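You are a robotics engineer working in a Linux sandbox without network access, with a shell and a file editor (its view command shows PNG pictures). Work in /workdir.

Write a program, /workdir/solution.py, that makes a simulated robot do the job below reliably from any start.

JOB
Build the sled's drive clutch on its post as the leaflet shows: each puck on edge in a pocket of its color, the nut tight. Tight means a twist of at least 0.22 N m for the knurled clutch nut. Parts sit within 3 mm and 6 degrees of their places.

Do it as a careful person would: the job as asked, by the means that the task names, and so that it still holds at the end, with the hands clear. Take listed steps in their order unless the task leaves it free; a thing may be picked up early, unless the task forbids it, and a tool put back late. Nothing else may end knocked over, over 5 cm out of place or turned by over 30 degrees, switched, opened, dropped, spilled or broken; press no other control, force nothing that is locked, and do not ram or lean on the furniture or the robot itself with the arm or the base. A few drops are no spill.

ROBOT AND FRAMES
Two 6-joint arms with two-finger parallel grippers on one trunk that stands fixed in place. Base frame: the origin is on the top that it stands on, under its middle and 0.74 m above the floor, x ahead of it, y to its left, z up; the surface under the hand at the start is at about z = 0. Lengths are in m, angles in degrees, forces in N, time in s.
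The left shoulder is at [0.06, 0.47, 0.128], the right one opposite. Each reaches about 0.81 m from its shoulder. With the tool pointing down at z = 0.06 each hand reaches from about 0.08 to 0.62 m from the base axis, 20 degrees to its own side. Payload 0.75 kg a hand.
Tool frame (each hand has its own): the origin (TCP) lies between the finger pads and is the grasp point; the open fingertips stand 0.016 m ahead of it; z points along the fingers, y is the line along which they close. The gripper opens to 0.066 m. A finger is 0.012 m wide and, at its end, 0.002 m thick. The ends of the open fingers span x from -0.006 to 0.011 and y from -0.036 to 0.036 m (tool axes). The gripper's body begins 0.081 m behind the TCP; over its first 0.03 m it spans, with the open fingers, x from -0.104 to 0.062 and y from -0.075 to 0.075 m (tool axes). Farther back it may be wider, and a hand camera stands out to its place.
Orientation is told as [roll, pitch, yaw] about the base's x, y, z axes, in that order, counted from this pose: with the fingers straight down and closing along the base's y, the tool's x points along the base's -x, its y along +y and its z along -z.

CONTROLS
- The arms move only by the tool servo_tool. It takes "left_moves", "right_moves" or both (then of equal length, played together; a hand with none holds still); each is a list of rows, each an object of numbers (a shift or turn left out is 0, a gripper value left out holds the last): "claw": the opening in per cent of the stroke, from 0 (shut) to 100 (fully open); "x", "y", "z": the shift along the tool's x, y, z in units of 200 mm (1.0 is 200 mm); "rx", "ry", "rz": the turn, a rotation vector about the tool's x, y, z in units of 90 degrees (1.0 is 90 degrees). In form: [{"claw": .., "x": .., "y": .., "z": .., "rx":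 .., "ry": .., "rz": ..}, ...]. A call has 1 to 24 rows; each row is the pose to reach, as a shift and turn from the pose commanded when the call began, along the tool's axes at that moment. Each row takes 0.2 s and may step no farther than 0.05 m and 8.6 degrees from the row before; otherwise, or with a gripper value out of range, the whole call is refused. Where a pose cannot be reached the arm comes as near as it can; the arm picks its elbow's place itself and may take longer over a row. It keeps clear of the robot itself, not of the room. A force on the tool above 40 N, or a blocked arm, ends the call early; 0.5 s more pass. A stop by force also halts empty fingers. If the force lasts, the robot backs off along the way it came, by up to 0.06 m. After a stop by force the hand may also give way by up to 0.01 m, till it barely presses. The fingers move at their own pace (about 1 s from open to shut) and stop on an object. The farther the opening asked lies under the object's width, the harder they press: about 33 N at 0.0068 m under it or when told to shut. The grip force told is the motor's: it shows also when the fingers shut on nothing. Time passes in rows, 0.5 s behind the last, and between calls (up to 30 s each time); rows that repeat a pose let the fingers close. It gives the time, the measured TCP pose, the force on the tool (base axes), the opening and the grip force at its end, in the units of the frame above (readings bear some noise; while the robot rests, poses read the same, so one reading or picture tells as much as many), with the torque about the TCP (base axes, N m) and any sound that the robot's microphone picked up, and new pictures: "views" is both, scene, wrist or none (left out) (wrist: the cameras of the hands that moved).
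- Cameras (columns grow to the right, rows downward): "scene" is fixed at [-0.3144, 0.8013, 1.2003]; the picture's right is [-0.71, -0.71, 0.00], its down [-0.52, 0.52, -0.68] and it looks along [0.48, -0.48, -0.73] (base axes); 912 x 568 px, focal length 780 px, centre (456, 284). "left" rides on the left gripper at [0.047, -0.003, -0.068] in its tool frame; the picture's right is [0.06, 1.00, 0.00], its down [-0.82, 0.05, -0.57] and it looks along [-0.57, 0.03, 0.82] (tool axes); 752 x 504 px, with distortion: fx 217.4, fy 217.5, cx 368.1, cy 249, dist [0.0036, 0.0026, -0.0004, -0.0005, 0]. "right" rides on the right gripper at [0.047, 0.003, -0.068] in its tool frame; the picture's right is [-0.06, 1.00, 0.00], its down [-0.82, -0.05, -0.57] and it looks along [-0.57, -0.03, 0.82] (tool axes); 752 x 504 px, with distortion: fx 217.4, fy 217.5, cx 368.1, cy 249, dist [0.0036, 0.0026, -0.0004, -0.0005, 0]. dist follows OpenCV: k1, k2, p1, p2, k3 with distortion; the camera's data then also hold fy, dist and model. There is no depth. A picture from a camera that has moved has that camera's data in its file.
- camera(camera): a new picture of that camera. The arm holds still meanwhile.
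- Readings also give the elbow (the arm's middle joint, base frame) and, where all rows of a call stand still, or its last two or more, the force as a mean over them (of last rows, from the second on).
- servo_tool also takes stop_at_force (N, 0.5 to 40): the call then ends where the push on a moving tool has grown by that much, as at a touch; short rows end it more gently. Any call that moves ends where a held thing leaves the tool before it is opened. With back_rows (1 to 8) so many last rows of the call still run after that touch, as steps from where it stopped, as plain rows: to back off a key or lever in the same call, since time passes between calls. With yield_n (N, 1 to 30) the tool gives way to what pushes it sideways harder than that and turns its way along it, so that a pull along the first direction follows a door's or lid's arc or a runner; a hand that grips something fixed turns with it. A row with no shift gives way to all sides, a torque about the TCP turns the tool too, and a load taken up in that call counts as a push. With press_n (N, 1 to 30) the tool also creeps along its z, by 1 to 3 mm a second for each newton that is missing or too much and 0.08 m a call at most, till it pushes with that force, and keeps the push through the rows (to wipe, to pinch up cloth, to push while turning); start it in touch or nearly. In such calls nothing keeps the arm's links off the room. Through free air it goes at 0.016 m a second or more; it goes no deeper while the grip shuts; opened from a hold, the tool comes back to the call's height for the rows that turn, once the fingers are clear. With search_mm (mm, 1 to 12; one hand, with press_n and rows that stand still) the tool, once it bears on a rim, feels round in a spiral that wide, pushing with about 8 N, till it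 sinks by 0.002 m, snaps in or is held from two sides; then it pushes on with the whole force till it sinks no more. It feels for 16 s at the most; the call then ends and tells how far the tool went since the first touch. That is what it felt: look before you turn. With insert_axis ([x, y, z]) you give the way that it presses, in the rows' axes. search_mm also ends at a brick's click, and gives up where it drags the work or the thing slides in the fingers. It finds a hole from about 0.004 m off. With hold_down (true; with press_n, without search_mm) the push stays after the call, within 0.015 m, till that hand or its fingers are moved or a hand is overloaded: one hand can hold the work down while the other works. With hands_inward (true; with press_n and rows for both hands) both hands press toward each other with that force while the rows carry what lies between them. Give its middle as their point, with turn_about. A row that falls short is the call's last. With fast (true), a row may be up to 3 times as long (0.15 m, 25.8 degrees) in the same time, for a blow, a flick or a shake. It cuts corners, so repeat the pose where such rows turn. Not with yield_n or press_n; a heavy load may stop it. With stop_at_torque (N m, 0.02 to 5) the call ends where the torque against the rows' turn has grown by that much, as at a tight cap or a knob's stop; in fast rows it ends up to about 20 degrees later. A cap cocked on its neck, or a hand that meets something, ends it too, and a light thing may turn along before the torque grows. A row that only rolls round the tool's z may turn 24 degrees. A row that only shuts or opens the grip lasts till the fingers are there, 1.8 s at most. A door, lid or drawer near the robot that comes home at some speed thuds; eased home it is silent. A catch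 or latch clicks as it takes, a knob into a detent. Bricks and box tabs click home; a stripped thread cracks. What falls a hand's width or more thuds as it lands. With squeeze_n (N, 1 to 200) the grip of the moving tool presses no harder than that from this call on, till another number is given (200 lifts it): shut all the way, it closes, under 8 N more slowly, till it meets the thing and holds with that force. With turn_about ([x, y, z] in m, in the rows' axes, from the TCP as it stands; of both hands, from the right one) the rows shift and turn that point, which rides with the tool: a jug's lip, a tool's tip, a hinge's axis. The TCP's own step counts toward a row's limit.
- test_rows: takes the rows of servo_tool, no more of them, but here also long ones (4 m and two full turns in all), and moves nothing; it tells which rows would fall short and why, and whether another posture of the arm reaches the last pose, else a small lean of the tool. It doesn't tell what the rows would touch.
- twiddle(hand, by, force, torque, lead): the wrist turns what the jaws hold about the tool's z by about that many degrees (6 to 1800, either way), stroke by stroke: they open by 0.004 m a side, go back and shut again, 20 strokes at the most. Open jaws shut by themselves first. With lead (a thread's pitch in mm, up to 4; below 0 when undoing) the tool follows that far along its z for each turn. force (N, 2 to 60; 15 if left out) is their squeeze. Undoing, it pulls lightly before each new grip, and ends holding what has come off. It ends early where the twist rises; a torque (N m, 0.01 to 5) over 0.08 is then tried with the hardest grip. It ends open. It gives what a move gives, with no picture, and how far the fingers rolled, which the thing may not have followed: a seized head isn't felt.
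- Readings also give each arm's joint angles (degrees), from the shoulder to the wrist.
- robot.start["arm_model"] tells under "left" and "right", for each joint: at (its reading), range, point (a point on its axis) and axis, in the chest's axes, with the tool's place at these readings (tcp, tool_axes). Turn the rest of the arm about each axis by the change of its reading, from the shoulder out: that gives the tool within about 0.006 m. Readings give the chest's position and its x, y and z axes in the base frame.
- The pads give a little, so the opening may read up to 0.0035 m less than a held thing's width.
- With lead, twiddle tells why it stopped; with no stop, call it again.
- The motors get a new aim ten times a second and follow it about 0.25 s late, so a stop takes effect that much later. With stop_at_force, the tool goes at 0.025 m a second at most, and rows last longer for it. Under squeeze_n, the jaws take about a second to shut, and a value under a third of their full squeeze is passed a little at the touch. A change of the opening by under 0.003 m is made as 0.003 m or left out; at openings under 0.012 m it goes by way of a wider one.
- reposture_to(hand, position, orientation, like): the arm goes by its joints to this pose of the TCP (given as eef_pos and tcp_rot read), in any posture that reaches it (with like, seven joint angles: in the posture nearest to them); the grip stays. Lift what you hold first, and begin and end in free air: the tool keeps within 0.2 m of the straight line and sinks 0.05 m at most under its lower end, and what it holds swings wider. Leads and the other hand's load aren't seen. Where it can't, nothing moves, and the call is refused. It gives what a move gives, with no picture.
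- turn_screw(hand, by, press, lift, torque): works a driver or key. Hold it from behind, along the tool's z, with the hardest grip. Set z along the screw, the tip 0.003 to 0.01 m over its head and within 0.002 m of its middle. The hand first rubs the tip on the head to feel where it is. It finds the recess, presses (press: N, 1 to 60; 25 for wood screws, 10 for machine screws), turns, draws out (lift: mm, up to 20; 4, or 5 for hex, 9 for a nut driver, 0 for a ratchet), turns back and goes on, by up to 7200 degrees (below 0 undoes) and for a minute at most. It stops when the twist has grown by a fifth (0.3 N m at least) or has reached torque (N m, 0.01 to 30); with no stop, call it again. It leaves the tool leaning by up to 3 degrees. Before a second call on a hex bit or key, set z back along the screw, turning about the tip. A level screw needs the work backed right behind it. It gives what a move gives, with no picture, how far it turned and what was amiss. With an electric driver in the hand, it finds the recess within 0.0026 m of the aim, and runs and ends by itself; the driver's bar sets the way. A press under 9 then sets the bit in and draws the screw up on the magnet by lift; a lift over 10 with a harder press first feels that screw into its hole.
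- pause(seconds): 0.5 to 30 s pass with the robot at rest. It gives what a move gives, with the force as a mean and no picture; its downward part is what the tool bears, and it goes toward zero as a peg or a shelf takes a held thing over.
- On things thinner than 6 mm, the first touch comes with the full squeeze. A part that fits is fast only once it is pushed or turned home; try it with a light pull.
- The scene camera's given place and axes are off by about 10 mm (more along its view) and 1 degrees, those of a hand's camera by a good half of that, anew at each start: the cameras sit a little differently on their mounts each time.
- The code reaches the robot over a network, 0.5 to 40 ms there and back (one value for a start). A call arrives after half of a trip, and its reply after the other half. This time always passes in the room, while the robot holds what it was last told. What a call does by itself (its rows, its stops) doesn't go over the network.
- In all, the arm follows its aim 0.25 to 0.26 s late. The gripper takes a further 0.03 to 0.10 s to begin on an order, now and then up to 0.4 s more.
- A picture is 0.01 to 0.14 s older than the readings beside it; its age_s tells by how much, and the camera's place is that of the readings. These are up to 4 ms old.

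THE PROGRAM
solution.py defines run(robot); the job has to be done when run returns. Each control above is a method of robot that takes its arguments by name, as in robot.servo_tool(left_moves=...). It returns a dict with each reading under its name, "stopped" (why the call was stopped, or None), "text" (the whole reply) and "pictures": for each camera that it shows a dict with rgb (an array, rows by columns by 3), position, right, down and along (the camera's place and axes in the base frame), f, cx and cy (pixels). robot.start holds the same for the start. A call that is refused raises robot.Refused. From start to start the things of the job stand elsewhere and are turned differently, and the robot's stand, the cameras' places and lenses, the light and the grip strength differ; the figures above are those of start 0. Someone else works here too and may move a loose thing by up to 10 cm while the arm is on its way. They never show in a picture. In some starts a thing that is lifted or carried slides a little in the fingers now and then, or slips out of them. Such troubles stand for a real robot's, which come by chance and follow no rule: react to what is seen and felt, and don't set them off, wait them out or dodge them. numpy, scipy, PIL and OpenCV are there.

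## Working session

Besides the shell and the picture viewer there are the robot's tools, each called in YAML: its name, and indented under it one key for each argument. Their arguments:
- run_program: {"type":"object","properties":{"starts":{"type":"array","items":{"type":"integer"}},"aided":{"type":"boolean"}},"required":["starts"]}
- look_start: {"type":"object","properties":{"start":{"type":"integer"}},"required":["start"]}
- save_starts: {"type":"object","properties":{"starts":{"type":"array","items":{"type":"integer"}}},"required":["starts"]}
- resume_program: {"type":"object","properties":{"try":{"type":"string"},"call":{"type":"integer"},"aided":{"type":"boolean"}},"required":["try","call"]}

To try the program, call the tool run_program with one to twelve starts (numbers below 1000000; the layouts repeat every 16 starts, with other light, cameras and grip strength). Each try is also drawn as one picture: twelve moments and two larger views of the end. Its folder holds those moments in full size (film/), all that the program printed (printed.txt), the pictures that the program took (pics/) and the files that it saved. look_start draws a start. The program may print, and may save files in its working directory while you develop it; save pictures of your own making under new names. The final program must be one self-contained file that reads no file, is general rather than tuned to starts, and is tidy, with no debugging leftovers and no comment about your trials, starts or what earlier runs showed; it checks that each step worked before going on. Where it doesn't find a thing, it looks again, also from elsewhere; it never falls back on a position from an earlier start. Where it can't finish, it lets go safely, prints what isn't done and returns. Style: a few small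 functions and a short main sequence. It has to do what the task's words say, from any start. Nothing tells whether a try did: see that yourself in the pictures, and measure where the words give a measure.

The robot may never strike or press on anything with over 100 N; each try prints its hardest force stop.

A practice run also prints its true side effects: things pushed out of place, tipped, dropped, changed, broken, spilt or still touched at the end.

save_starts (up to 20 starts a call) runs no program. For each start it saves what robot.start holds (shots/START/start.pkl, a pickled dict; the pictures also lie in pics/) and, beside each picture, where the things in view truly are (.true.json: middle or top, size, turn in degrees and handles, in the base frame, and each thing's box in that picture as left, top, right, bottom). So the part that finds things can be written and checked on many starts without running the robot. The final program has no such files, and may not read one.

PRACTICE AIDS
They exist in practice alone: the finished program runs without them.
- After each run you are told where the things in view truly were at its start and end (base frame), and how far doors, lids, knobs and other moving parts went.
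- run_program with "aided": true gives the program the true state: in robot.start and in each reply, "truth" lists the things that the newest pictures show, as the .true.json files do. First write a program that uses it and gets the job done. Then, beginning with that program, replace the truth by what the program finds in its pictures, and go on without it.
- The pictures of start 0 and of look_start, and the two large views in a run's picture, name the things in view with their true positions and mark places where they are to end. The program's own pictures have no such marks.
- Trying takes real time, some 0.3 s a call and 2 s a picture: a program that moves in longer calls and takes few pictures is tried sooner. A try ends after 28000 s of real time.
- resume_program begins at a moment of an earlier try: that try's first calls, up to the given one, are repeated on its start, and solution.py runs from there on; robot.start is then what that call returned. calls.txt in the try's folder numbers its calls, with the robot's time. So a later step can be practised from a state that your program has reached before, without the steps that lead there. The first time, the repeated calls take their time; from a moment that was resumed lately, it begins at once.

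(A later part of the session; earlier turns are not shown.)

```bash
cd /workdir && cat dev/src/10_parts.py dev/src/20_view.py
```

```text
"""Builds the sled's drive clutch on its post, in the order of the leaflet.

Every part is a solid of revolution, so it is found and measured by fitting its outline to the edges in a
hand camera's picture. The same fits correct the arms' readings. The left hand does the building; the
right hand brings over what lies beyond the left one's reach.
Poses are 4 x 4 matrices in the base frame. A hand's pose is that of the point between its fingertips,
a part's pose that of the middle of its underside, with z along its axis.
"""
import cv2
import numpy as np
from scipy.optimize import least_squares
from scipy.spatial.transform import Rotation

MM = 0.001
DEG = np.pi / 180
UP = np.array([0.0, 0.0, 1.0])
norm, inv = np.linalg.norm, np.linalg.inv


class Trouble(Exception):
    """The job can't be finished."""


class Mishap(Exception):
    """A step went wrong and may be tried again."""


def pose(position=(0, 0, 0), turn=(0, 0, 0)):
    matrix = np.eye(4)
    matrix[:3, :3] = cv2.Rodrigues(np.array(turn, float))[0]
    matrix[:3, 3] = position
    return matrix


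def about(axis, angle):
    return pose(turn=np.eye(3)[axis] * angle)


def carry(matrix, points):
    return np.asarray(points) @ matrix[:3, :3].T + matrix[:3, 3]


def turn_of(matrix):
    return Rotation.from_matrix(matrix[:3, :3]).as_rotvec()


def raised(matrix, height):
    return pose(UP * height) @ matrix


def angle_between(a, b):
    return np.arctan2(norm(np.cross(a, b)), np.dot(a, b))


def circle(radius, height, angles):
    return np.stack(np.broadcast_arrays(radius * np.cos(angles), radius * np.sin(angles), height), -1)


# ---------------------------------------------------------------- the parts

class Part:
    """A solid of revolution. Its profile lists (radius, height) in mm: outward, up, then inward."""

    def __init__(self, name, colour, profile, face, grip=None):
        self.name, self.colour = name, colour
        self.profile = np.array(profile, float) * MM
        self.radius, self.height = self.profile.max(0)
        self.face = np.array(face, float) * MM    # inner radius, outer radius and height of its telling face
        self.width, self.depth = np.array(grip or (0, 0)) * MM   # of the grip; depth is from the top
        solid = np.zeros((680, 320), np.uint8)       # its cross-section, in quarters of a millimetre
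        cv2.fillPoly(solid, [np.round(self.profile / MM * 4).astype(np.int32) + (2, 40)], 1)
        solid[:, :2] = solid[:, 2:3]
        self.solid = cv2.erode(solid, np.ones((3, 3), np.uint8)) > 0

    def hides(self, points, eye):
        """Which of these points (in its own frame) the part hides from the eye."""
        way = (eye - points) / norm(eye - points, axis=1, keepdims=True)
        middle, size = UP * self.height / 2, np.hypot(self.radius, self.height / 2)
        along = ((middle - points) * way).sum(1, keepdims=True)
        near = norm(points + along * way - middle, axis=1) < size
        steps = np.maximum(along[near] + np.linspace(-size, size, 100), 0.8 * MM)
        ray = points[near, None] + way[near, None] * steps[..., None]
        row = np.clip(ray[..., 2] * 4 / MM + 40.5, 0, 679).astype(int)
        column = np.clip(np.hypot(ray[..., 0], ray[..., 1]) * 4 / MM + 2.5, 0, 319).astype(int)
        near[near] = self.solid[row, column].any(1)
        return near

    def outline(self, eye):
        """Points and directions of the rims and flanks that the eye sees, all in the part's frame."""
        points, ways = [], []
        bearing, distance = np.arctan2(eye[1], eye[0]), np.hypot(eye[0], eye[1])
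        for (r, h), (r_next, h_next) in zip(self.profile, np.roll(self.profile, -1, 0)):
            if r > 0:
                angles = np.linspace(0, 2 * np.pi, int(20 + r / MM), endpoint=False)
                points.append(circle(r, h, angles))
                ways.append(circle(1, 0, angles + np.pi / 2))
            if r == r_next and h_next - h > 6 * MM and distance > r > 0:
                for side in (-1, 1):
                    heights = np.linspace(h, h_next, int(6 + (h_next - h) / MM / 4))[1:-1]
                    points.append(circle(r, heights, bearing + side * np.arccos(r / distance)))
                    ways.append(np.tile(UP, (len(heights), 1)))
        points, ways = np.vstack(points), np.vstack(ways)
        seen = ~self.hides(points, eye)
        return points[seen], ways[seen]


def tube(bore, radius, low, high):
    return [(bore, low), (radius, low), (radius, high), (bore, high)]


RED, BLUE, TEAL, GREY, WARM, OTHER = range(6)
POST = Part("post", GREY, [(0, 22.6), (75, 22.6), (12.5, 35.5), (12.5, 129.7), (10.5, 131.8), (5.6, 131.8),
                           (5.6, 152), (5, 153), (0, 153)], (25, 75, 22.6))
BUSHING = Part("bronze bushing", WARM, [(13, 0), (18, 0), (18, 22), (13.8, 22)], (13.8, 18, 22), (36, 10))
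WHITE_WASHER = Part("white thrust washer", GREY, tube(12.9, 22, 0.7, 3.3), (12.9, 22, 3.3), (44, 7))
SHEAVE = Part("sliding sheave", GREY, [(13, 0), (20, 0), (75, 12), (75, 52), (72.3, 52), (72.3, 17), (19, 17),
                                       (19, 49), (17.7, 51), (14, 51)], (72, 75, 52), (38, 18))
SEAT = Part("black spring seat", GREY, tube(20, 27, 0.7, 3.3), (20, 27, 3.3), (54, 7))
SPRING = Part("clutch spring", WARM, tube(21.5, 25.5, 1.5, 22.5), (21.5, 25.5, 22.5), (51, 11))
RED_PUCK = Part("red puck", RED, tube(0, 13.8, -7.8, 7.8), (9, 14, 8), (16, 15))
BLUE_PUCK = Part("blue puck", BLUE, tube(0, 13.8, -7.8, 7.8), (5, 14, 8), (16, 15))
COLLAR = Part("stepped collar", GREY, [(13, 0), (26, 0), (26, 3.6), (17, 3.6), (17, 17.3), (15.8, 18.5), (13, 18.5)],
              (17, 26, 3.6), (34, 10))
COVER = Part("clutch cover", WARM, [(18, 0), (75, 0), (75, 2.4), (64.4, 4.2), (26, 4), (26, 15.5), (17.8, 15.5)],
             (26, 75, 2.4), (52, 9))
STEEL_WASHER = Part("steel washer", GREY, tube(6.8, 22, 0.7, 3.3), (6.8, 22, 3.3), (44, 7))
NUT = Part("clutch nut", GREY, tube(6.3, 18.8, 0, 16), (6.3, 18.8, 16), (38, 10))
PUCKS = (RED_PUCK, BLUE_PUCK)
RINGS = (POST, SHEAVE, COVER, BUSHING, WHITE_WASHER, SEAT, SPRING, COLLAR, STEEL_WASHER, NUT)
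POCKET = np.array([(29.3, -11.65, 16.5), (65.5, 11.65, 28.6)]) * MM    # a box in the sheave; red ones at 0, 120, 240 deg
PUCK_SEAT = np.array([47.3, 0, 33]) * MM


def box_outline(corners, eye):
    """Points and directions of the edges that bound a box as the eye sees it."""
    points, ways, facing = [], [], np.array([eye < corners[0], eye > corners[1]])
    for axis, i, j in np.ndindex(3, 2, 2):
        b, c = (axis + 1) % 3, (axis + 2) % 3
        if facing[i, b] != facing[j, c]:
            edge = np.linspace(*corners, 3 + int(np.ptp(corners[:, axis]) / (2 * MM)))[1:-1]
            edge[:, b], edge[:, c] = corners[i, b], corners[j, c]
            points.append(edge)
            ways.append(np.tile(np.eye(3)[axis], (len(edge), 1)))
    return np.vstack(points), np.vstack(ways)


def joined(pieces):
    """One outline from several, each given with its pose."""
    def outline(eye):
        edges = [(place, *piece(carry(inv(place), eye))) for piece, place in pieces]
        return (np.vstack([carry(place, points) for place, points, _ in edges]),
                np.vstack([ways @ place[:3, :3].T for place, _, ways in edges]))
    return outline


# ---------------------------------------------------------------- seeing

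FINGER = np.array([(11.3, 18.4, -36), (5.1, 0, 0), (-5.1, 0, 0), (-18.7, 3.75, -36)]) * MM   # outline of a tip
FINGER_ROOT = np.array([(-33, 7.7, -74), (-33, 90, -74), (24, 90, -62), (27, 6, -62), (15, 6, -50)]) * MM


def finger_points(points, opening, side):
    return (points + (0, opening / 2, 0)) * (1, side, 1)


class View:
    """A hand camera's picture, with the place from which it was taken."""

    def __init__(self, picture, camera, hand, opening, grey=None):
        self.camera, self.hand, self.opening, self.grey = camera, hand, opening, grey
        self.focal = np.array([picture["f"], picture.get("fy", picture["f"])])
        self.centre = np.array([picture["cx"], picture["cy"]])
        self.dist = np.array(picture.get("dist", np.zeros(5)), float)
        self.image = cv2.GaussianBlur(np.float32(picture["rgb"]), (0, 0), 0.7)
        light = cv2.GaussianBlur(self.image.mean(2), (0, 0), 1.5)[..., None] + 30
        self.slopes = [cv2.Sobel(self.image, -1, *order, ksize=1) / 2 for order in ((1, 0), (0, 1))]
        self.light = light
        self.clear = np.zeros(self.image.shape[:2], np.float32)
        self.clear[3:-3, 3:-3] = 1

    def mask_fingers(self):
        for side in (-1, 1):
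            tip = finger_points(FINGER, self.opening, side)
            root = finger_points(FINGER_ROOT, self.opening, side)
            for corners in (np.vstack([tip, root[:1], tip[1] + 1.8 * (tip[0] - tip[1])]), root):
                hull = cv2.convexHull(np.int32(self.project(carry(self.hand, corners))))
                cv2.fillPoly(self.clear, [hull], 0)
                cv2.polylines(self.clear, [hull], True, 0, 5)

    @property
    def eye(self):
        return self.camera[:3, 3]

    def project(self, points):
        local = (points - self.eye) @ self.camera[:3, :3]
        depth = np.maximum(local[..., 2], 1e-3)
        x, y = np.clip(local[..., 0] / depth, -4, 4), np.clip(local[..., 1] / depth, -4, 4)
        k1, k2, p1, p2, k3 = self.dist
        r2 = np.minimum(x * x + y * y, 6)
        grow = 1 + r2 * (k1 + r2 * (k2 + r2 * k3))
        bent = [x * grow + 2 * p1 * x * y + p2 * (r2 + 2 * x * x), y * grow + p1 * (r2 + 2 * y * y) + 2 * p2 * x * y]
        return np.stack(bent, -1) * self.focal + self.centre

    def colours(self, points):
        """At these points: the kind of colour (-1 where hidden) and whether it is as bright as paper."""
        pixels = self.project(points)
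        colour = sample(self.image, pixels)
        level = np.log((colour + 12) / (self.grey + 12))
        red, blue = level[..., 0] - level[..., 1], level[..., 2] - level[..., 1]
        kind = np.select([sample(self.clear, pixels) < 0.99, (red > 0.45) & (red + 1.6 * blue > 0.2),
                          (blue > 0.25) & (blue - red > 0.6), (red < -0.14) & (blue < 0.03),
                          np.hypot(red, blue) < 0.22, blue < -0.1], [-1, RED, BLUE, TEAL, GREY, WARM], OTHER)
        return kind, (kind == GREY) & (colour.mean(-1) > 0.5 * (255 + self.grey.mean()))

    def normals(self, points, ways):
        """Where edges show in the picture, and the directions across them."""
        pixels = self.project(points)
        along = self.project(points + 1e-4 * ways) - pixels
        return pixels, along[..., ::-1] * (1, -1) / (norm(along, axis=-1, keepdims=True) + 1e-12)

    def edge_strength(self, pixels, normals):
        """The step in colour across each normal, and the same as a share of the brightness."""
        gx, gy = (sample(slope, pixels) for slope in self.slopes)
        nx, ny = normals[..., :1], normals[..., 1:]
        across, along = norm(gx * nx + gy * ny, axis=-1), norm(gx * ny - gy * nx, axis=-1)
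        return across, np.maximum(across - along, 0) / np.maximum(sample(self.light, pixels), 30)

    def find_edges(self, points, ways, reach):
        """For each model edge, the likeliest picture edge within reach (pixels), and how clear it is."""
        pixels, normals = self.normals(points, ways)
        steps = np.linspace(-reach, reach, int(8 * reach) + 1)
        trail = pixels[:, None] + steps[:, None] * normals[:, None]
        step, share = self.edge_strength(trail, normals[:, None])
        peak = np.zeros(step.shape, bool)
        peak[:, 1:-1] = (step[:, 1:-1] >= step[:, :-2]) & (step[:, 1:-1] > step[:, 2:])
        clearness = peak * share ** 2 / (share ** 2 + 0.04 ** 2) * (sample(self.clear, trail) > 0.99)
        best = (clearness * share ** 0.3 * np.exp(-0.7 * (steps / reach) ** 2)).argmax(1)
        rows = np.arange(len(points))
        around = np.stack([step[rows, np.clip(best + k, 0, len(steps) - 1)] for k in (-3, 0, 3)])
        bend = np.minimum(around[0] - 2 * around[1] + around[2], -1e-3)
        shift = steps[best] + np.clip(0.375 * (around[0] - around[2]) / bend, -0.5, 0.5)
        found = pixels + shift[:, None] * normals
        ahead, behind = (sample(self.image, found + k * normals).mean(1) for k in (2, -2))
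        glare = 0.3 * (ahead - behind) / (ahead + behind + 10)     # the bright side of an edge bleeds outward
        return found + glare[:, None] * normals, normals, clearness[rows, best]


def sample(image, pixels):
    flat = np.float32(pixels).reshape(len(pixels), -1, 2)
    values = cv2.remap(image, flat[..., 0], flat[..., 1], cv2.INTER_LINEAR)
    return values.reshape(pixels.shape[:-1] + values.shape[2:])


def visible_edges(view, outline, place, covers=()):
    """The outline's edges (own frame) that neither the fingers nor the covering (part, pose) pairs hide."""
    points, ways = outline(carry(inv(place), view.eye))
    seen = sample(view.clear, view.project(carry(place, points))) > 0.99
    for part, where in covers:
        if len(points):
            seen &= ~part.hides(carry(inv(where) @ place, points), carry(inv(where), view.eye))
    return points[seen], ways[seen]


def fit(view, outline, guess, spread, reaches=(4, 2.5, 1.5, 1.5), covers=(), start=None, pivot=(0, 0, 0)):
    """Moves an outline from the guess onto the picture's edges; gives its pose and the share that matches.

    spread tells how far the guess may be off: three shifts and three turns about the pivot, in its own axes.
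    """
    to_pivot = pose(pivot)
    offset = inv(guess @ to_pivot) @ (guess if start is None else start) @ to_pivot
    state, spread = np.r_[offset[:3, 3], turn_of(offset)], np.array(spread, float)

    def placed(x):
        return guess @ to_pivot @ pose(x[:3], x[3:]) @ inv(to_pivot)

    for reach in reaches:
        points, ways = visible_edges(view, outline, placed(state), covers)
        if len(points) < 12:
            return placed(state), 0.0
        found, normals, weight = view.find_edges(carry(placed(state), points), ways @ placed(state)[:3, :3].T, reach)

        def gaps(x):
            return ((view.project(carry(placed(x), points)) - found) * normals).sum(1)

        gap = gaps(state)
        slope = np.stack([(gaps(state + 1e-5 * unit) - gap) / 1e-5 for unit in np.eye(6)], 1)
        change = np.zeros(6)
        for _ in range(5):
            trust = weight / (1 + ((gap + slope @ change) / (0.3 * reach)) ** 2) * 200 / len(points)
            change = -np.linalg.solve(slope.T * trust @ slope + np.diag(spread ** -2),
                                      slope.T * trust @ gap + state / spread ** 2)
        state = state + change
    return placed(state), float(np.mean(weight * np.exp(-(gaps(state) / 0.9) ** 2)))


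def best_shift(view, outline, place, shifts, covers=()):
    """The pose, among these shifts of it (base axes), whose outline meets the most edges, and how many."""
    points, ways = visible_edges(view, outline, place, covers)
    if len(points) < 12:
        return place, 0.0
    keep = slice(None, None, 1 + len(points) // 130)
    points, ways = carry(place, points[keep]), ways[keep] @ place[:3, :3].T
    pixels = view.project(points + shifts[:, None])
    share = view.edge_strength(pixels, view.normals(points, ways)[1])[1]
    score = (share / (share + 0.05) * sample(view.clear, pixels)).mean(1)
    return pose(shifts[score.argmax()]) @ place, score.max()


def grid(*axes):
    """All points of a grid; each axis is given as (half its length, its step)."""
    ticks = [step * np.arange(-round(half / step), round(half / step) + 1) for half, step in axes]
    return np.stack(np.meshgrid(*ticks, indexing="ij"), -1).reshape(-1, len(axes))


def finger_outline(opening):
    shares = np.linspace(0.08, 0.92, 14)[:, None]
    points, ways = [], []
    for side in (-1, 1):
        corners = finger_points(FINGER, opening, side)
        for a, b, at in zip(corners, corners[1:], (shares, shares[2:-2], shares)):
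            points.append(a + at * (b - a))
            ways.append(np.tile(b - a, (len(at), 1)) / norm(b - a))
    return lambda eye: (np.vstack(points), np.vstack(ways))
```

```bash
cd /workdir && cat dev/src/25_find.py dev/src/30_arm.py
```

```text
# ---------------------------------------------------------------- finding things

RAIL_TOP, PUCK_AXIS = 14 * MM, 19 * MM       # heights at which the thin rings and the pucks are laid out
TURNS = np.linspace(0, 2 * np.pi, 36, endpoint=False)


class Thing:
    """A part and where it is."""

    def __init__(self, part, place, match=0.0):
        self.part, self.place, self.match = part, place, match

    @property
    def spot(self):
        return self.place[:3, 3] * (1, 1, 0)

    @property
    def top(self):
        return max(carry(self.place, circle(r, h, TURNS))[:, 2].max() for r, h in self.part.profile)

    def overlaps(self, other):
        return norm(self.spot - other.spot) < 0.75 * (self.part.radius + other.part.radius)


def cells_around(middle, half, step):
    ticks = np.arange(-half, half, step)
    return np.stack(np.broadcast_arrays(middle[0] + ticks[:, None], middle[1] + ticks, middle[2]), -1)


def peaks(cells, score, least, count):
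    found = (score == cv2.dilate(score, np.ones((11, 11)))) & (score > least)
    return cells[found][np.argsort(-score[found])[:count]]


def ring_guesses(view, part, middle):
    """Poses at which the picture, seen from above, has rims like those of the part's face."""
    step, height = part.radius / 12, RAIL_TOP * (part.height < 5 * MM)
    cells = cells_around(middle + UP * (height + part.face[2]), 0.34, step)
    pixels = view.project(cells)
    image = cv2.GaussianBlur(sample(view.image, pixels), (0, 0), 0.7)
    slope = np.gradient(image, axis=0) + 1j * np.gradient(image, axis=1)
    clear = cv2.erode(np.uint8(sample(view.clear, pixels) > 0.99), np.ones((3, 3)))
    edges = clear * (slope ** 2).sum(2) / ((abs(slope) ** 2).sum(2) + (0.06 * (image.mean(2) + 30)) ** 2)
    x, y = np.mgrid[-15:16, -15:16]
    rims = sum(np.exp(-(np.hypot(x, y) - r / step) ** 2 / 1.5) for r in part.face[:2])
    rims = rims / rims.sum() * np.exp(2j * np.arctan2(y, x))
    score = cv2.filter2D(edges.real.copy(), -1, rims.real) + cv2.filter2D(edges.imag.copy(), -1, rims.imag)
    return [pose(cell - UP * part.face[2]) for cell in peaks(cells, score, 0.18, 5)]


def puck_poses(spot, axis_height):
    """How a puck may lie at a spot: on edge, turned in several ways, or flat."""
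    on_edge = [pose(spot + UP * axis_height) @ about(2, yaw * DEG) @ about(0, np.pi / 2) for yaw in range(0, 180, 30)]
    return on_edge + [pose(spot + UP * 8 * MM)]


def puck_guesses(view, part, middle):
    """Poses for the patches that have a puck's colour."""
    cells = cells_around(middle + UP * PUCK_AXIS, 0.34, 3 * MM)
    share = cv2.GaussianBlur(np.float32(view.colours(cells)[0] == part.colour), (0, 0), 3)
    shifts, guesses = grid((12 * MM, 1.5 * MM), (12 * MM, 1.5 * MM), (0, 1)), []
    for cell in peaks(cells, share, 0.35, 9):
        tries = [best_shift(view, part.outline, place, shifts) for place in puck_poses(cell * (1, 1, 0), PUCK_AXIS)]
        guesses.append(max(tries, key=lambda tried: tried[1])[0])
    return guesses


def is_plausible(view, thing):
    """Whether it is near and mostly in view, has its colour, and has the table around it and not a leaflet."""
    part, place = thing.part, thing.place
    shown = len(visible_edges(view, part.outline, place)[0]) / len(part.outline(carry(inv(place), view.eye))[0])
    face = view.colours(carry(place, circle(part.face[:2].mean(), part.face[2], TURNS)))[0]
    around, paper = view.colours(thing.spot + circle(part.radius + np.array([[0.012], [0.02], [0.03]]), 0, TURNS))
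    seen = max(1, np.sum(around >= 0))
    return (thing.match > 0.33 and shown > 0.5 and norm(thing.spot - view.eye) < 0.46 + part.radius
            and (part in PUCKS or np.sum(face == part.colour) > 0.4 * np.sum(face >= 0))
            and np.sum(around == GREY) > 0.15 * seen and np.sum(paper) < 0.5 * seen)


def measure(view, part, guess, doubt, rise, covers=()):
    """Searches around a guess that may be off by the doubt, and by the rise in height; then fits the outline."""
    step = max(1.3 * norm(guess[:3, 3] - view.eye) / view.focal[0], doubt / 16)
    shifts = grid((doubt, step), (doubt, step), (min(rise, doubt), 3 * step))
    start = best_shift(view, part.outline, guess, shifts, covers)[0]
    spread = [doubt] * 3 + [5 * DEG] * 3 if part in PUCKS else [0.02, 0.02, rise / 3] + [2 * rise] * 3
    return Thing(part, *fit(view, part.outline, guess, spread, covers=covers, start=start))


def find_parts(view, parts, rise):
    """The parts that a view shows. Where several would fit one spot, the best fit counts."""
    middle, found = (view.eye - 0.08 * view.hand[:3, 0]) * (1, 1, 0), []
    for part in parts:
        for guess in (puck_guesses if part in PUCKS else ring_guesses)(view, part, middle):
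            found.append(measure(view, part, guess, 0.3 * part.radius, rise))
    return without_rivals([thing for thing in found if is_plausible(view, thing)])


def without_rivals(things):
    kept = []
    for thing in sorted(things, key=lambda thing: (thing.part.radius > 0.05, thing.match), reverse=True):
        if not any(thing.overlaps(other) for other in kept):
            kept.append(thing)
    return kept


def leaflet_feet(kind, light, grey):
    """Long straight steps from the table's grey up to a brighter grey beyond it, in a picture seen from above."""
    before, beyond = np.roll(light, 1, 0), np.roll(light, -1, 0)
    step = (beyond > 1.08 * before) & (beyond > grey) & (np.roll(kind, 2, 0) == GREY) & (np.roll(kind, -1, 0) == GREY)
    return cv2.morphologyEx(cv2.dilate(np.uint8(step), np.ones((3, 1))), cv2.MORPH_OPEN, np.ones((1, 25)))


def map_table(views):
    """The cells of the table that are the foot of a leaflet, teal (the idler's parts) and wood (rack and rail)."""
    cells = cells_around(np.array([0.4, 0, 0]), 0.8, 4 * MM)[100:290]
    votes, total = np.zeros((3,) + cells.shape[:2]), 1e-9
    for view in views:
        kind = view.colours(cells)[0]
        foot = leaflet_feet(kind, sample(view.image, view.project(cells)).mean(2), view.grey.mean())
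        weight = cv2.erode(np.uint8(kind >= 0), np.ones((7, 7))) / norm(cells - view.eye, axis=2) ** 4
        votes, total = votes + weight * np.stack([foot, kind == TEAL, kind == WARM]), total + weight
    foot, teal, wood = votes / total > 0.3
    _, labels, sizes, _ = cv2.connectedComponentsWithStats(cv2.dilate(np.uint8(foot), np.ones((3, 9))))
    foot &= sizes[labels, cv2.CC_STAT_WIDTH] > 60
    teal = cv2.morphologyEx(np.uint8(teal), cv2.MORPH_OPEN, np.ones((3, 3))) > 0
    return [cells[::3, ::3][found[::3, ::3]] for found in (foot, teal, wood)]


# ---------------------------------------------------------------- the arms

UPPER_ARM, FOREARM, WRIST_TO_TCP = 0.3059, 0.3000, 0.1997
TIPS = pose((3 * MM, 0, 16 * MM))            # the fingertips in the tool frame
DOWN = np.diag([-1.0, 1.0, -1.0, 1.0])       # the tool pointing down
LOWEST = np.array([-170, -85, 14, -165, 25, -168]) * DEG
HIGHEST = np.array([170, 79, 160, 165, 123, 168]) * DEG
FULL_OPENING = 0.066


def hand_pose(position, yaw, lean=0.0):
    """Fingers down, turned by the yaw; with lean they point away from the camera's side."""
    return pose(position) @ about(2, yaw) @ about(1, -lean) @ DOWN


class Arm:
    """One arm. Joints: bearing, upper arm from upright, elbow, forearm roll, wrist pitch, wrist roll."""

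    def __init__(self, robot, side):
        self.robot, self.side = robot, side
        self.shoulder = np.array([0.06, 0.47 if side == "left" else -0.47, 0.128])
        self.error = np.zeros(8)       # six joint offsets and two sags, which the readings lack
        self.sightings = []            # what calibrate() goes by
        self.read(robot.start)
        picture = robot.start["pictures"][side]
        camera = pose(picture["position"])
        camera[:3, :3] = Rotation.from_matrix(np.c_[picture["right"], picture["down"], picture["along"]]).as_matrix()
        self.mount = inv(self.forward(self.joints) @ TIPS) @ camera
        self.bias = np.zeros(6)        # what the commands need beyond friction, as with a load
        self.reset()

    def read(self, reply):
        tool = pose(reply[self.side + "_eef_pos"])
        tool[:3, :3] = Rotation.from_euler("xyz", reply[self.side + "_tcp_rot"], degrees=True).as_matrix()
        self.joints = self.inverse(tool @ DOWN)
        self.opening = reply[self.side + "_opening"]
        self.reply = reply

    def forward(self, q):
        elbow = pose(self.shoulder) @ about(2, q[0]) @ about(1, q[1]) @ pose(UP * UPPER_ARM)
        wrist = elbow @ about(1, q[2]) @ pose(UP * FOREARM)
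        return wrist @ about(2, q[3]) @ about(1, q[4]) @ about(2, q[5]) @ pose(UP * WRIST_TO_TCP)

    def forearm(self, hand):
        """Points along the middle of the arm, from the wrist back to the middle of the upper arm."""
        q = self.inverse(hand @ inv(TIPS))
        upper = carry(about(2, q[0]) @ about(1, q[1]), UP * UPPER_ARM)
        wrist = carry(hand @ inv(TIPS), -UP * WRIST_TO_TCP)
        return np.vstack([np.linspace(wrist, self.shoulder + upper, 16), self.shoulder + np.linspace(upper, upper / 2, 8)])

    def inverse(self, tool):
        """The joints for a tool pose; beyond reach, the elbow comes out straight."""
        x, y, z = carry(tool, -UP * WRIST_TO_TCP) - self.shoulder
        elbow = np.arccos(np.clip((x * x + y * y + z * z - UPPER_ARM ** 2 - FOREARM ** 2)
                                  / (2 * UPPER_ARM * FOREARM), -1, 1))
        bearing = np.arctan2(y, x)
        upper = np.arctan2(np.hypot(x, y), z) - np.arctan2(FOREARM * np.sin(elbow), UPPER_ARM + FOREARM * np.cos(elbow))
        wrist = (about(1, -upper - elbow) @ about(2, -bearing) @ tool)[:3, :3]
        return np.array([bearing, upper, elbow, np.arctan2(wrist[1, 2], wrist[0, 2]),
                         np.arccos(np.clip(wrist[2, 2], -1, 1)), np.arctan2(wrist[2, 1], -wrist[2, 0])])

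    @staticmethod
    def levers(q):
        """How hard the arm's weight turns the shoulder and the elbow."""
        return 1.5 * np.sin(q[1]) + np.sin(q[1] + q[2]), np.sin(q[1] + q[2])

    def friction(self, q):
        """The middle and half the width of the band in which a command doesn't move each joint."""
        half = np.array([0.2, 0.25 + 0.42 * abs(self.levers(q)[0]), 0.38, 0.1, 0.2, 0.17]) * DEG
        return half * (0, -1, -1, 0, 0, 0), half

    def bend(self, q, error):
        return error[:6] + np.r_[0, error[6:] * self.levers(q), 0, 0, 0]

    def hand_at(self, q, error=None):
        return self.forward(q + self.bend(q, self.error if error is None else error)) @ TIPS

    @property
    def hand(self):
        return self.hand_at(self.joints)

    def joints_for(self, hand):
        true = self.inverse(hand @ inv(TIPS))
        return true - self.bend(true - self.bend(true, self.error), self.error)

    def reaches(self, hand, margin=0.0):
        q = self.joints_for(hand)
        return bool(np.all(q > LOWEST + margin * np.array([0, 0, 1, 0, 0, 0])) and np.all(q < HIGHEST)
                    and self.inverse(hand @ inv(TIPS))[2] > 0)

    def within_reach(self, hand):
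        """The pose, drawn toward the shoulder if the arm would have to stretch for it."""
        x, y, z = carry(hand @ inv(TIPS), -UP * WRIST_TO_TCP) - self.shoulder
        elbow = LOWEST[2] + self.error[2] + self.error[7]
        limit = np.sqrt(UPPER_ARM ** 2 + FOREARM ** 2 + 2 * UPPER_ARM * FOREARM * np.cos(elbow) - z * z)
        return pose(np.array([x, y, 0]) * min(0, limit / np.hypot(x, y) - 1)) @ hand

    def resting_command(self):
        return self.joints + self.friction(self.joints)[0] + self.bias

    def bearing(self, point):
        return np.arctan2(point[1] - self.shoulder[1], point[0] - self.shoulder[0])

    def reset(self):
        """In free air: gives the motors a known aim again, since rows count from the last one."""
        self.command = self.resting_command()
        tool = self.forward(self.command)
        turn = Rotation.from_matrix((tool @ DOWN)[:3, :3]).as_euler("xyz", degrees=True)
        self.read(self.robot.reposture_to(hand=self.side, position=tool[:3, 3].tolist(), orientation=turn.tolist(),
                                          like=self.reply[self.side + "_joint angles"]))

    def send(self, commands, claw=None, **options):
        """Plays joint commands as rows."""
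        for first in range(0, len(commands), 24):
            origin, rows = inv(self.forward(self.command)), []
            for self.command in commands[first:first + 24]:
                step = origin @ self.forward(self.command)
                values = np.r_[step[:3, 3] / 0.2, turn_of(step) / (90 * DEG)]
                rows.append(dict(zip(("x", "y", "z", "rx", "ry", "rz"), values.tolist())))
                if claw is not None:
                    rows[-1]["claw"] = float(np.clip(100 * claw / FULL_OPENING, 0, 100))
            self.read(self.robot.servo_tool(**{self.side + "_moves": rows}, **options))
            if self.reply["stopped"] or "out of reach" in self.reply["text"]:
                self.command = self.resting_command()
                raise Mishap(f"the {self.side} arm was stopped: {self.reply['stopped']}")

    def follow(self, path, claw=None, touching=False):
        """Takes the joints along a path, leading each by its friction, and learns from what they miss."""
        commands, last, way = [], self.joints, np.zeros(6)
        for q in path:
            moving = abs(q - last) > 0.05 * DEG
            way, last = np.where(moving, np.sign(q - last), way), np.where(moving, q, last)
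            middle, half = self.friction(q)
            commands.append(q + middle + way * half + self.bias)
        self.send(commands + [commands[-1]] * 2 + [q + middle + self.bias], claw)
        if not touching:
            self.bias = self.bias + 0.6 * abs(way) * (q - self.joints)

    def line(self, start, goal, step):
        """Joints along the straight way between two poses; the hand turns the way its wrist can."""
        q_start, q_goal = self.joints_for(start), self.joints_for(goal)
        yaw = (q_goal - q_start) @ (1, 0, 0, 0, 0, -1)
        rest = turn_of(inv(start) @ about(2, -yaw) @ goal)
        count = int(max(norm(goal[:3, 3] - start[:3, 3]) / step, (abs(yaw) + norm(rest)) / (6 * DEG))) + 1
        path = []
        for share in np.arange(1, count + 1) / count:
            hand = about(2, share * yaw) @ start @ pose(turn=share * rest)
            hand[:3, 3] = start[:3, 3] + share * (goal[:3, 3] - start[:3, 3])
            path.append(self.joints_for(self.within_reach(hand)))
        return path

    def move(self, *goals, step=0.022, claw=None, touching=False):
        starts = (self.hand,) + goals
        self.follow([q for a, b in zip(starts, goals) for q in self.line(a, b, step)], claw, touching)

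    def settle(self, goal, tolerance=0.9 * MM, tries=4):
        """Comes down onto the goal until the fingertips end close to it: the joints stick in smaller steps."""
        for _ in range(tries):
            miss = goal[:3, 3] - self.hand[:3, 3]
            if norm(miss * (1, 1, 0.4)) < tolerance:
                return
            self.move(raised(goal, 6 * MM), goal, step=4 * MM)

    def set_jaws(self, opening):
        self.send([self.command] * 6, opening)

    def picture(self):
        return self.robot.camera(camera=self.side)["pictures"][self.side]

    def view_of(self, picture, joints):
        hand = self.hand_at(joints)
        view = View(picture, hand @ self.mount, hand, self.opening, self.grey)
        view.mask_fingers()
        view.joints = joints
        return view

    def look(self):
        return self.view_of(self.picture(), self.joints)

    def find_mount(self, pictures):
        """Finds how the camera sits on the hand: in the mean of several pictures only the fingers are sharp."""
        mean = dict(pictures[0], rgb=np.mean([picture["rgb"] for picture in pictures], 0))
        view, outline = View(mean, self.mount, np.eye(4), self.opening), finger_outline(self.opening)
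        shifts = grid((12 * MM, 0.8 * MM), (12 * MM, 0.8 * MM), (24 * MM, 2 * MM)) @ self.mount[:3, :3].T
        start = best_shift(view, outline, np.eye(4), shifts)[0]
        hand, match = fit(view, outline, np.eye(4), [0.01] * 3 + [0.3 * DEG] * 3, start=start)
        if match < 0.4:
            raise Trouble(f"the {self.side} camera doesn't show the fingers")
        self.mount = inv(hand) @ self.mount
        self.grey = np.median([picture["rgb"][:200] for picture in pictures], (0, 1, 2))   # mostly the table

    def note(self, view, thing, height, landmark=None):
        """Keeps a sighting of a thing that is known to stand level at this height, for calibrate()."""
        part = thing.part
        middle = thing.place @ pose(UP * part.face[2])
        spread = 0.5 * MM + 0.3 * norm(middle[:3, 3] - view.eye) ** 2 / view.focal[0] / part.radius
        self.sightings.append((view.joints, inv(view.hand) @ middle, height + part.face[2], spread,
                               part.radius > 0.05, landmark))

    def calibrate(self, known=()):
        """Finds the joint errors by which sighted things stand level, at their heights, and stay in one place."""
        def misfit(error):
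            rows, landmarks = [error / (np.array([1, 1.5, 1.5, 1.5, 1.5, 1.5, 0.7, 0.7]) * DEG)], {}
            for joints, seen, height, spread, wide, landmark in self.sightings:
                place = self.hand_at(joints, error) @ seen
                rows.append(np.r_[(place[2, 3] - height) / spread, wide * place[:2, 2] / (spread * 8)])
                if landmark:
                    landmarks.setdefault(landmark, []).append((*place[:2, 3], 1 / spread))
            for landmark, places in landmarks.items():
                places = np.array(places)
                middle = known[landmark][:2] if landmark in known else np.average(places[:, :2], 0, places[:, 2] ** 2)
                rows.append(((places[:, :2] - middle) * places[:, 2:]).ravel())
            return np.concatenate(rows)
        self.error = least_squares(misfit, self.error, loss="soft_l1", x_scale=DEG, max_nfev=25).x
```

```bash
cd /workdir && cat dev/src/40_bench.py dev/src/50_handle.py
```

```text
# ---------------------------------------------------------------- the bench

CARRY_HEIGHT = 0.2
STOCK = {POST: 1, BUSHING: 1, WHITE_WASHER: 1, SHEAVE: 1, SEAT: 2, SPRING: 1, RED_PUCK: 3, BLUE_PUCK: 3, COLLAR: 1,
         COVER: 1, STEEL_WASHER: 1, NUT: 1}
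SURVEY = {"left": [(0.20, 0.50, 0), (0.40, 0.50, 15), (0.38, 0.20, 15), (0.28, 0.18, 0), (0.15, 0.18, 0)],  # x, y, lean
          "right": [(0.38, -0.36, 25), (0.38, -0.15, 15), (0.28, -0.13, 0), (0.15, -0.18, 0), (0.27, -0.36, 0)]}
ROBOT_PARTS = [(0, 0, 0.055, 0.05), (0, 0, 0.03, 1), (0.06, 0.47, 0.11, 0.03), (0.06, -0.47, 0.11, 0.03)]


def block(xs, ys, depths):
    """Points that fill a box in the hand's frame (mm); depths count back from the fingertips."""
    ticks = [np.linspace(low, high, 1 + int(np.ceil((high - low) / 16))) for low, high in (xs, ys, depths)]
    return np.stack(np.meshgrid(*ticks), -1).reshape(-1, 3) * (MM, MM, -MM)


GRIPPER = np.vstack([block((-28, 22), (-85, 85), (97, 127)), block((-107, -28), (-22, 22), (111, 151)),
                     block((22, 62), (-22, 22), (72, 130))])
FINGER_BODY = np.vstack([block((-5 - 0.42 * depth, 5 + 0.27 * depth), (0, 2 + 0.5 * depth), (depth, depth))
                         for depth in range(0, 81, 16)])


def posts(cells, radius, top):
    return np.c_[cells[:, :2], np.tile((radius, top), (len(cells), 1))]


def clearance(points, obstacles, most=0.05):
    """How far these points keep from obstacles, which are upright cylinders: x, y, radius and top."""
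    extent = most + obstacles[:, 2] + norm(np.ptp(points[:, :2], axis=0))
    near = obstacles[norm(obstacles[:, :2] - points[0, :2], axis=1) < extent]
    beside = np.hypot(points[:, :1] - near[:, 0], points[:, 1:2] - near[:, 1]) - near[:, 2]
    return np.maximum(beside, points[:, 2:] - near[:, 3]).min(initial=most)


def room_for(arm, hand, opening, obstacles):
    """The clearance of the gripper, the arm and the fingers in this pose; the fingers may pass closer."""
    fingers = np.vstack([finger_points(FINGER_BODY, opening, side) for side in (-1, 1)])
    return min(clearance(carry(hand, GRIPPER), obstacles), clearance(carry(hand, fingers), obstacles) + 0.012,
               clearance(arm.forearm(hand), obstacles + (0, 0, 0.03, 0.03)))


class Bench:
    """The two arms and what is known of the things around them."""

    def __init__(self, robot):
        self.left, self.right = Arm(robot, "left"), Arm(robot, "right")
        self.things = []                       # the post and the parts that are still loose
        self.mounted = []                      # the parts on the post, placed in its frame
        self.fixtures = np.array(ROBOT_PARTS)
        self.wood = np.zeros((0, 4))
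        self.front = 0.42                      # up to this x, no leaflet is in a raised hand's way

    @property
    def post(self):
        return next(thing for thing in self.things if thing.part is POST)

    @property
    def stack(self):
        """The post and all that is on it, as (part, pose) pairs."""
        return [(POST, self.post.place)] + [(thing.part, self.post.place @ thing.place) for thing in self.mounted]

    def count(self, part):
        return sum(thing.part is part for thing in self.things + self.mounted)

    def obstacles(self, without=None, finished=False):
        """All that is in a hand's way now, or will be when the clutch is finished."""
        rows = [(*self.post.spot[:2], thing.part.radius, thing.top) for thing in self.mounted]
        rows += [(*self.post.spot[:2], 0.075, 0.12), (*self.post.spot[:2], 0.026, 0.137)] * finished
        for thing in self.things:
            if thing.part is POST:
                rows += [(*thing.spot[:2], POST.radius, 0.036), (*thing.spot[:2], 12.5 * MM, POST.height)]
            elif thing is not without:
                rows.append((*thing.spot[:2], thing.part.radius, thing.top))
        return np.vstack([self.fixtures] + rows)

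    # ------------------------------------------------------------ getting about

    def travel(self, arm, goal, claw=None):
        """Up, back from the leaflets and the camera's pole, across, and down; the other arm makes way."""
        self.park(self.left if arm is self.right else self.right)
        arm.move(*self.way(arm, goal), goal, claw=claw)

    def way(self, arm, goal):
        def lifted(hand, low=-1.0, high=1.0):
            x, y, z = hand[:3, 3]
            return arm.within_reach(pose((np.clip(x, low, high) - x, 0, max(0.0, CARRY_HEIGHT - z))) @ hand)
        start = arm.hand
        if norm((inv(start) @ goal)[:3, 3]) < 0.05 and norm(turn_of(inv(start) @ goal)) < 5 * DEG:
            return []
        return [lifted(start), lifted(start, 0.19, self.front), lifted(goal, 0.19, self.front), lifted(goal)]

    def park(self, arm):
        rest = hand_pose((0.25, 0.9 * arm.shoulder[1], 0.28), 0)
        if norm(rest[:3, 3] - arm.hand[:3, 3]) > 0.03:
            arm.move(*self.way(arm, rest), rest, claw=FULL_OPENING)

    # ------------------------------------------------------------ looking about

    def survey(self):
        """Looks over the table with both hands, corrects their readings, and maps what stands there."""
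        shots = {self.left: [], self.right: []}
        for arm in (self.right, self.left):
            for x, y, lean in SURVEY[arm.side]:
                self.park(self.left if arm is self.right else self.right)
                arm.move(hand_pose((x, y, 0.22), 0, lean * DEG))
                shots[arm].append((arm.picture(), arm.joints))
        self.take_stock(shots)
        for part in STOCK:
            self.look_for(part, np.array([self.front + 0.1, -0.2, 0]))

    def take_stock(self, shots):
        for arm, taken in shots.items():
            arm.find_mount([picture for picture, _ in taken])
            self.level(arm, taken, 24 * MM)
        self.map_fixtures([arm.view_of(*shot) for arm, taken in shots.items() for shot in taken])
        found = self.level(self.left, shots[self.left], 9 * MM)
        known = {thing.part: thing.spot for thing in self.vote(found)}
        self.things = self.vote(found + self.level(self.right, shots[self.right], 9 * MM, known))

    def level(self, arm, shots, rise, known=()):
        """Calibrates an arm by what its pictures show, and gives all that they show."""
        arm.sightings, found = [], []
        for shot in shots:
            view = arm.view_of(*shot)
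            for thing in self.parts_in(view, rise):
                found.append((view, thing))
                if thing.match > 0.5 and thing.part in RINGS:
                    arm.note(view, thing, RAIL_TOP * (thing.part.height < 5 * MM), STOCK[thing.part] == 1 and thing.part)
        arm.calibrate(known)
        return [Thing(thing.part, arm.hand_at(view.joints) @ inv(view.hand) @ thing.place, thing.match)
                for view, thing in found]

    def parts_in(self, view, rise=9 * MM):
        """What a view shows on the table: not a leaflet's drawing, the idler's hub or a part on the post."""
        covers = self.stack if self.mounted else []
        return [thing for thing in find_parts(view, RINGS + PUCKS * (rise < 0.01), rise)
                if clearance(thing.spot[None] + UP * 0.02, self.fixtures) > 0.015
                and not any(part.hides(carry(inv(place), thing.spot[None]), carry(inv(place), view.eye))[0]
                            for part, place in covers)]

    def look_at(self, spot):
        """Looks down on a spot from the nearer hand and adds what was missing."""
        arm = self.left if spot[1] > 0 else self.right
        lean = np.clip(1.3 * (spot[0] - 0.2), 0, 28 * DEG)
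        hand = arm.within_reach(hand_pose(spot + (-0.25 * np.tan(lean), 0, CARRY_HEIGHT), 0, lean))
        if arm.reaches(hand, -DEG) and room_for(arm, hand, FULL_OPENING, self.fixtures) > 0.02:
            self.travel(arm, hand, FULL_OPENING)
            for thing in sorted(self.parts_in(arm.look()), key=lambda thing: -thing.match):
                if (thing.match > 0.42 and self.count(thing.part) < STOCK[thing.part]
                        and not any(thing.overlaps(other) for other in self.things)):
                    self.things.append(thing)

    def look_for(self, part, near):
        """Looks at a spot and then farther and farther from it, till no part of this kind is missing."""
        spots = [np.array([x, y, 0]) for x in (0.13, 0.3, 0.47, 0.64) for y in (-0.5, -0.3, -0.1, 0.1, 0.3, 0.55)]
        for spot in [near] + sorted(spots, key=lambda spot: norm(spot - near)):
            if self.count(part) < STOCK[part]:
                self.look_at(spot)
        if self.count(part) < STOCK[part]:
            raise Trouble(f"the {part.name} can't be found")

    def map_fixtures(self, views):
        feet, teal, wood = map_table(views)
        leaflets = [posts(feet + (back, 0, 0), 8 * MM, min(0.3, 3 * back)) for back in np.arange(0.008, 0.21, 0.016)]
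        self.fixtures = np.vstack([ROBOT_PARTS, posts(teal, 0.012, 0.045), *leaflets])
        self.wood = posts(wood, 8 * MM, RAIL_TOP)
        self.front = feet[:, 0].min(initial=0.6) - 0.03

    @staticmethod
    def vote(found):
        """Merges sightings into things; each spot goes to the part that most pictures vouch for."""
        merged, kept = [], []
        for thing in found:
            same = [other for other in found if other.part is thing.part and other.overlaps(thing)]
            if thing.match == max(other.match for other in same):
                merged.append(Thing(thing.part, thing.place, sum(other.match - 0.25 for other in same)))
        for thing in without_rivals(merged):
            if sum(other.part is thing.part for other in kept) < STOCK[thing.part]:
                kept.append(thing)
        return kept


# ---------------------------------------------------------------- picking up and putting down

HOVER = 0.03          # of the fingertips over a part, for the last look
ENOUGH_ROOM = 8 * MM
ANY_LEAN = (0, 10, 20, 30)


def jaws_for(part):
    return min(FULL_OPENING, part.width + 0.02)


def on_edge(thing):
    return abs(thing.place[2, 2]) < 0.5


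def grip_pose(thing, yaw, lean):
    return hand_pose(thing.spot + UP * (thing.top - thing.part.depth), yaw, lean)


def grip_yaw(thing, wanted):
    """A ring may be gripped at any yaw, a puck by its faces only."""
    if not on_edge(thing):
        return wanted
    across = np.arctan2(thing.place[0, 2], -thing.place[1, 2])
    return across + np.pi * np.round((wanted - across) / np.pi)


def best_grip(arm, thing, leans, obstacles):
    """The yaw and lean at which the arm takes a thing with room and ease, and that room (below 0 if there is none)."""
    options, bearing = [(-1.0, -1.0, 0.0, 0.0)], arm.bearing(thing.spot)
    for yaw in {grip_yaw(thing, bearing + turn * DEG) for turn in range(-150, 151, 15)}:
        for lean in np.array(leans) * DEG:
            hand = grip_pose(thing, yaw, lean)
            if arm.reaches(hand, 8 * DEG) and arm.reaches(raised(hand, thing.part.depth + HOVER)):
                room = room_for(arm, hand, jaws_for(thing.part), obstacles)
                strain = 8 * abs(lean) + 2 * abs(yaw - bearing) + 30 * max(0, 40 * DEG - arm.joints_for(hand)[2])
                options.append((min(room, 0.022) - strain * MM, room, yaw, lean))
    return max(options)[1:]


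def holds(arm, part):
    return abs(arm.opening - part.width + 1.2 * MM) < 3.5 * MM


def pick_up(bench, arm, thing, leans):
    """Takes a thing after a close look at it; gives it placed in the hand's frame."""
    part = thing.part
    for _ in range(3):
        room, yaw, lean = best_grip(arm, thing, leans, bench.obstacles(without=thing))
        if room < 0:
            raise Mishap(f"no room to take the {part.name}")
        bench.travel(arm, raised(grip_pose(thing, yaw, lean), part.depth + HOVER), jaws_for(part))
        view, expected = arm.look(), thing.spot
        guesses = [thing.place] + (puck_poses(thing.spot, PUCK_AXIS) if part in PUCKS else [])
        seen = max((measure(view, part, guess, 0.02, 0.012, bench.stack) for guess in guesses), key=lambda it: it.match)
        LOG("seen", view, seen)
        if not is_plausible(view, seen):
            bench.things.remove(thing)
            raise Mishap(f"the {part.name} isn't where it was")
        thing.place = seen.place
        if norm(thing.spot - expected) < 0.015 and abs(grip_yaw(thing, yaw) - yaw) < 12 * DEG:
            break
    grip = grip_pose(thing, grip_yaw(thing, yaw), lean)
    arm.move(raised(grip, part.depth + 8 * MM), raised(grip, part.depth), step=8 * MM)
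    arm.settle(raised(grip, part.depth), 1.5 * MM, 2)
    arm.move(grip, step=4 * MM, touching=True)
    held = Thing(part, inv(arm.hand) @ thing.place)
    held.place[1, 3] = 0
    arm.set_jaws(0)
    bench.things.remove(thing)
    LOG("gripped", arm, held)
    arm.move(raised(grip, 0.03), step=8 * MM)
    if not holds(arm, part):
        raise Mishap(f"the {part.name} isn't in the hand")
    return held


def check_hold(arm, view, held):
    """Measures anew how the part sits in the fingers."""
    part, guess = held.part, view.hand @ held.place
    shifts = grid((7 * MM, 0.7 * MM), (0.7 * MM, 0.7 * MM), (7 * MM, MM)) @ view.hand[:3, :3].T
    start = best_shift(view, part.outline, guess, shifts)[0]
    tilt = (1 if part in PUCKS else 5) * DEG
    place, match = fit(view, part.outline, guess, [4 * MM] * 3 + [tilt, tilt, 0.1 * DEG], start=start)
    LOG("held", view, held, place, match)
    if match < 0.3 or not holds(arm, part):
        raise Mishap(f"the {part.name} has shifted in the fingers")
    held.place = inv(view.hand) @ place


def hand_for(held, position, yaw, lean=0.0):
    """The hand's pose that holds a ring level at this position, or a puck on edge with this lean."""
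    if held.part in PUCKS:
        return hand_pose(position, yaw, lean) @ pose(-held.place[:3, 3])
    heading = -held.place[0, :3]
    return pose(position) @ about(2, yaw - np.arctan2(heading[1], heading[0])) @ inv(held.place)


def let_go(arm, part, margin, rise):
    arm.bias = arm.bias * (part.radius < 0.05)     # the load is off the arm
    arm.move(arm.hand, touching=True)
    arm.set_jaws(min(FULL_OPENING, part.width + margin))
    arm.move(raised(arm.hand, rise), step=8 * MM)


def free_spot(bench, arm, held, leans):
    """A hand pose that sets a held part down on clear table, where the left hand can take it at any later time."""
    part, obstacles = held.part, bench.obstacles(finished=True)
    spots = grid((0.18, 0.015), (0.42, 0.015), (0, 1)) + (0.27, 0.26, 0)
    effort = np.max([np.maximum(norm(spots - each.shoulder * (1, 1, 0), axis=1), 0.3) for each in (arm, bench.left)], 0)
    for spot in spots[np.argsort(effort + 0.1 * norm(spots - bench.post.spot, axis=1) * (arm is bench.left))]:
        if clearance(spot[None] - UP, np.vstack([obstacles, bench.wood]), 1) < part.radius + 0.03:
            continue
        for turn, lean in ((0, 0), (0, 20), (-30, 0), (30, 0), (-30, 20), (30, 20), (-60, 20), (60, 20)):
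            hand = hand_for(held, spot + UP * part.radius * (part in PUCKS), arm.bearing(spot) + turn * DEG, lean * DEG)
            if (arm.reaches(hand, 15 * DEG) and room_for(arm, hand, jaws_for(part), obstacles) > 2 * ENOUGH_ROOM
                    and best_grip(bench.left, Thing(part, hand @ held.place), leans, obstacles)[0] > 2 * ENOUGH_ROOM):
                return hand
    raise Trouble(f"no free spot for the {part.name}")


def set_aside(bench, arm, held):
    hand = free_spot(bench, arm, held, (0, 10, 20) if held.part in PUCKS else (0,))
    hand = raised(hand, max(0.0, -hand[2, 3]))
    bench.travel(arm, raised(hand, 0.03))
    LOG("aside", arm, held, hand)
    arm.move(raised(hand, -5 * MM), step=5 * MM, touching=True)
    place = arm.hand @ held.place
    place[2, 3] = held.part.radius * (held.part in PUCKS)
    let_go(arm, held.part, 0.02, 0.04)
    bench.things.append(Thing(held.part, place))


def bring_near(bench, thing):
    """Moves a thing into the left hand's reach, with whichever hand has more room at it."""
    obstacles = bench.obstacles(without=thing)
    arm = max((bench.left, bench.right), key=lambda arm: min(0.02, best_grip(arm, thing, ANY_LEAN, obstacles)[0]))
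    set_aside(bench, arm, pick_up(bench, arm, thing, ANY_LEAN))


def leans_for(part):
    return (0,) if part in (NUT, SHEAVE) else (0, 10, 20, 30) if part in PUCKS else (0, 10, 20)


def fetch(bench, part):
    """Gets a part of this kind into the left hand."""
    for _ in range(3):
        thing = max((thing for thing in bench.things if thing.part is part), key=lambda thing: thing.spot[1])
        if best_grip(bench.left, thing, leans_for(part), bench.obstacles(without=thing))[0] > ENOUGH_ROOM:
            return pick_up(bench, bench.left, thing, leans_for(part))
        bring_near(bench, thing)
    raise Mishap(f"the {part.name} is out of the left hand's reach")


def clear_around_post(bench):
    """Moves away the parts that the growing clutch would wall in."""
    for thing in [thing for thing in bench.things if thing.part not in (POST, BUSHING, WHITE_WASHER, SHEAVE)]:
        obstacles = bench.obstacles(without=thing, finished=True)
        if max(best_grip(arm, thing, ANY_LEAN, obstacles)[0] for arm in (bench.left, bench.right)) < ENOUGH_ROOM:
            bring_near(bench, thing)
```

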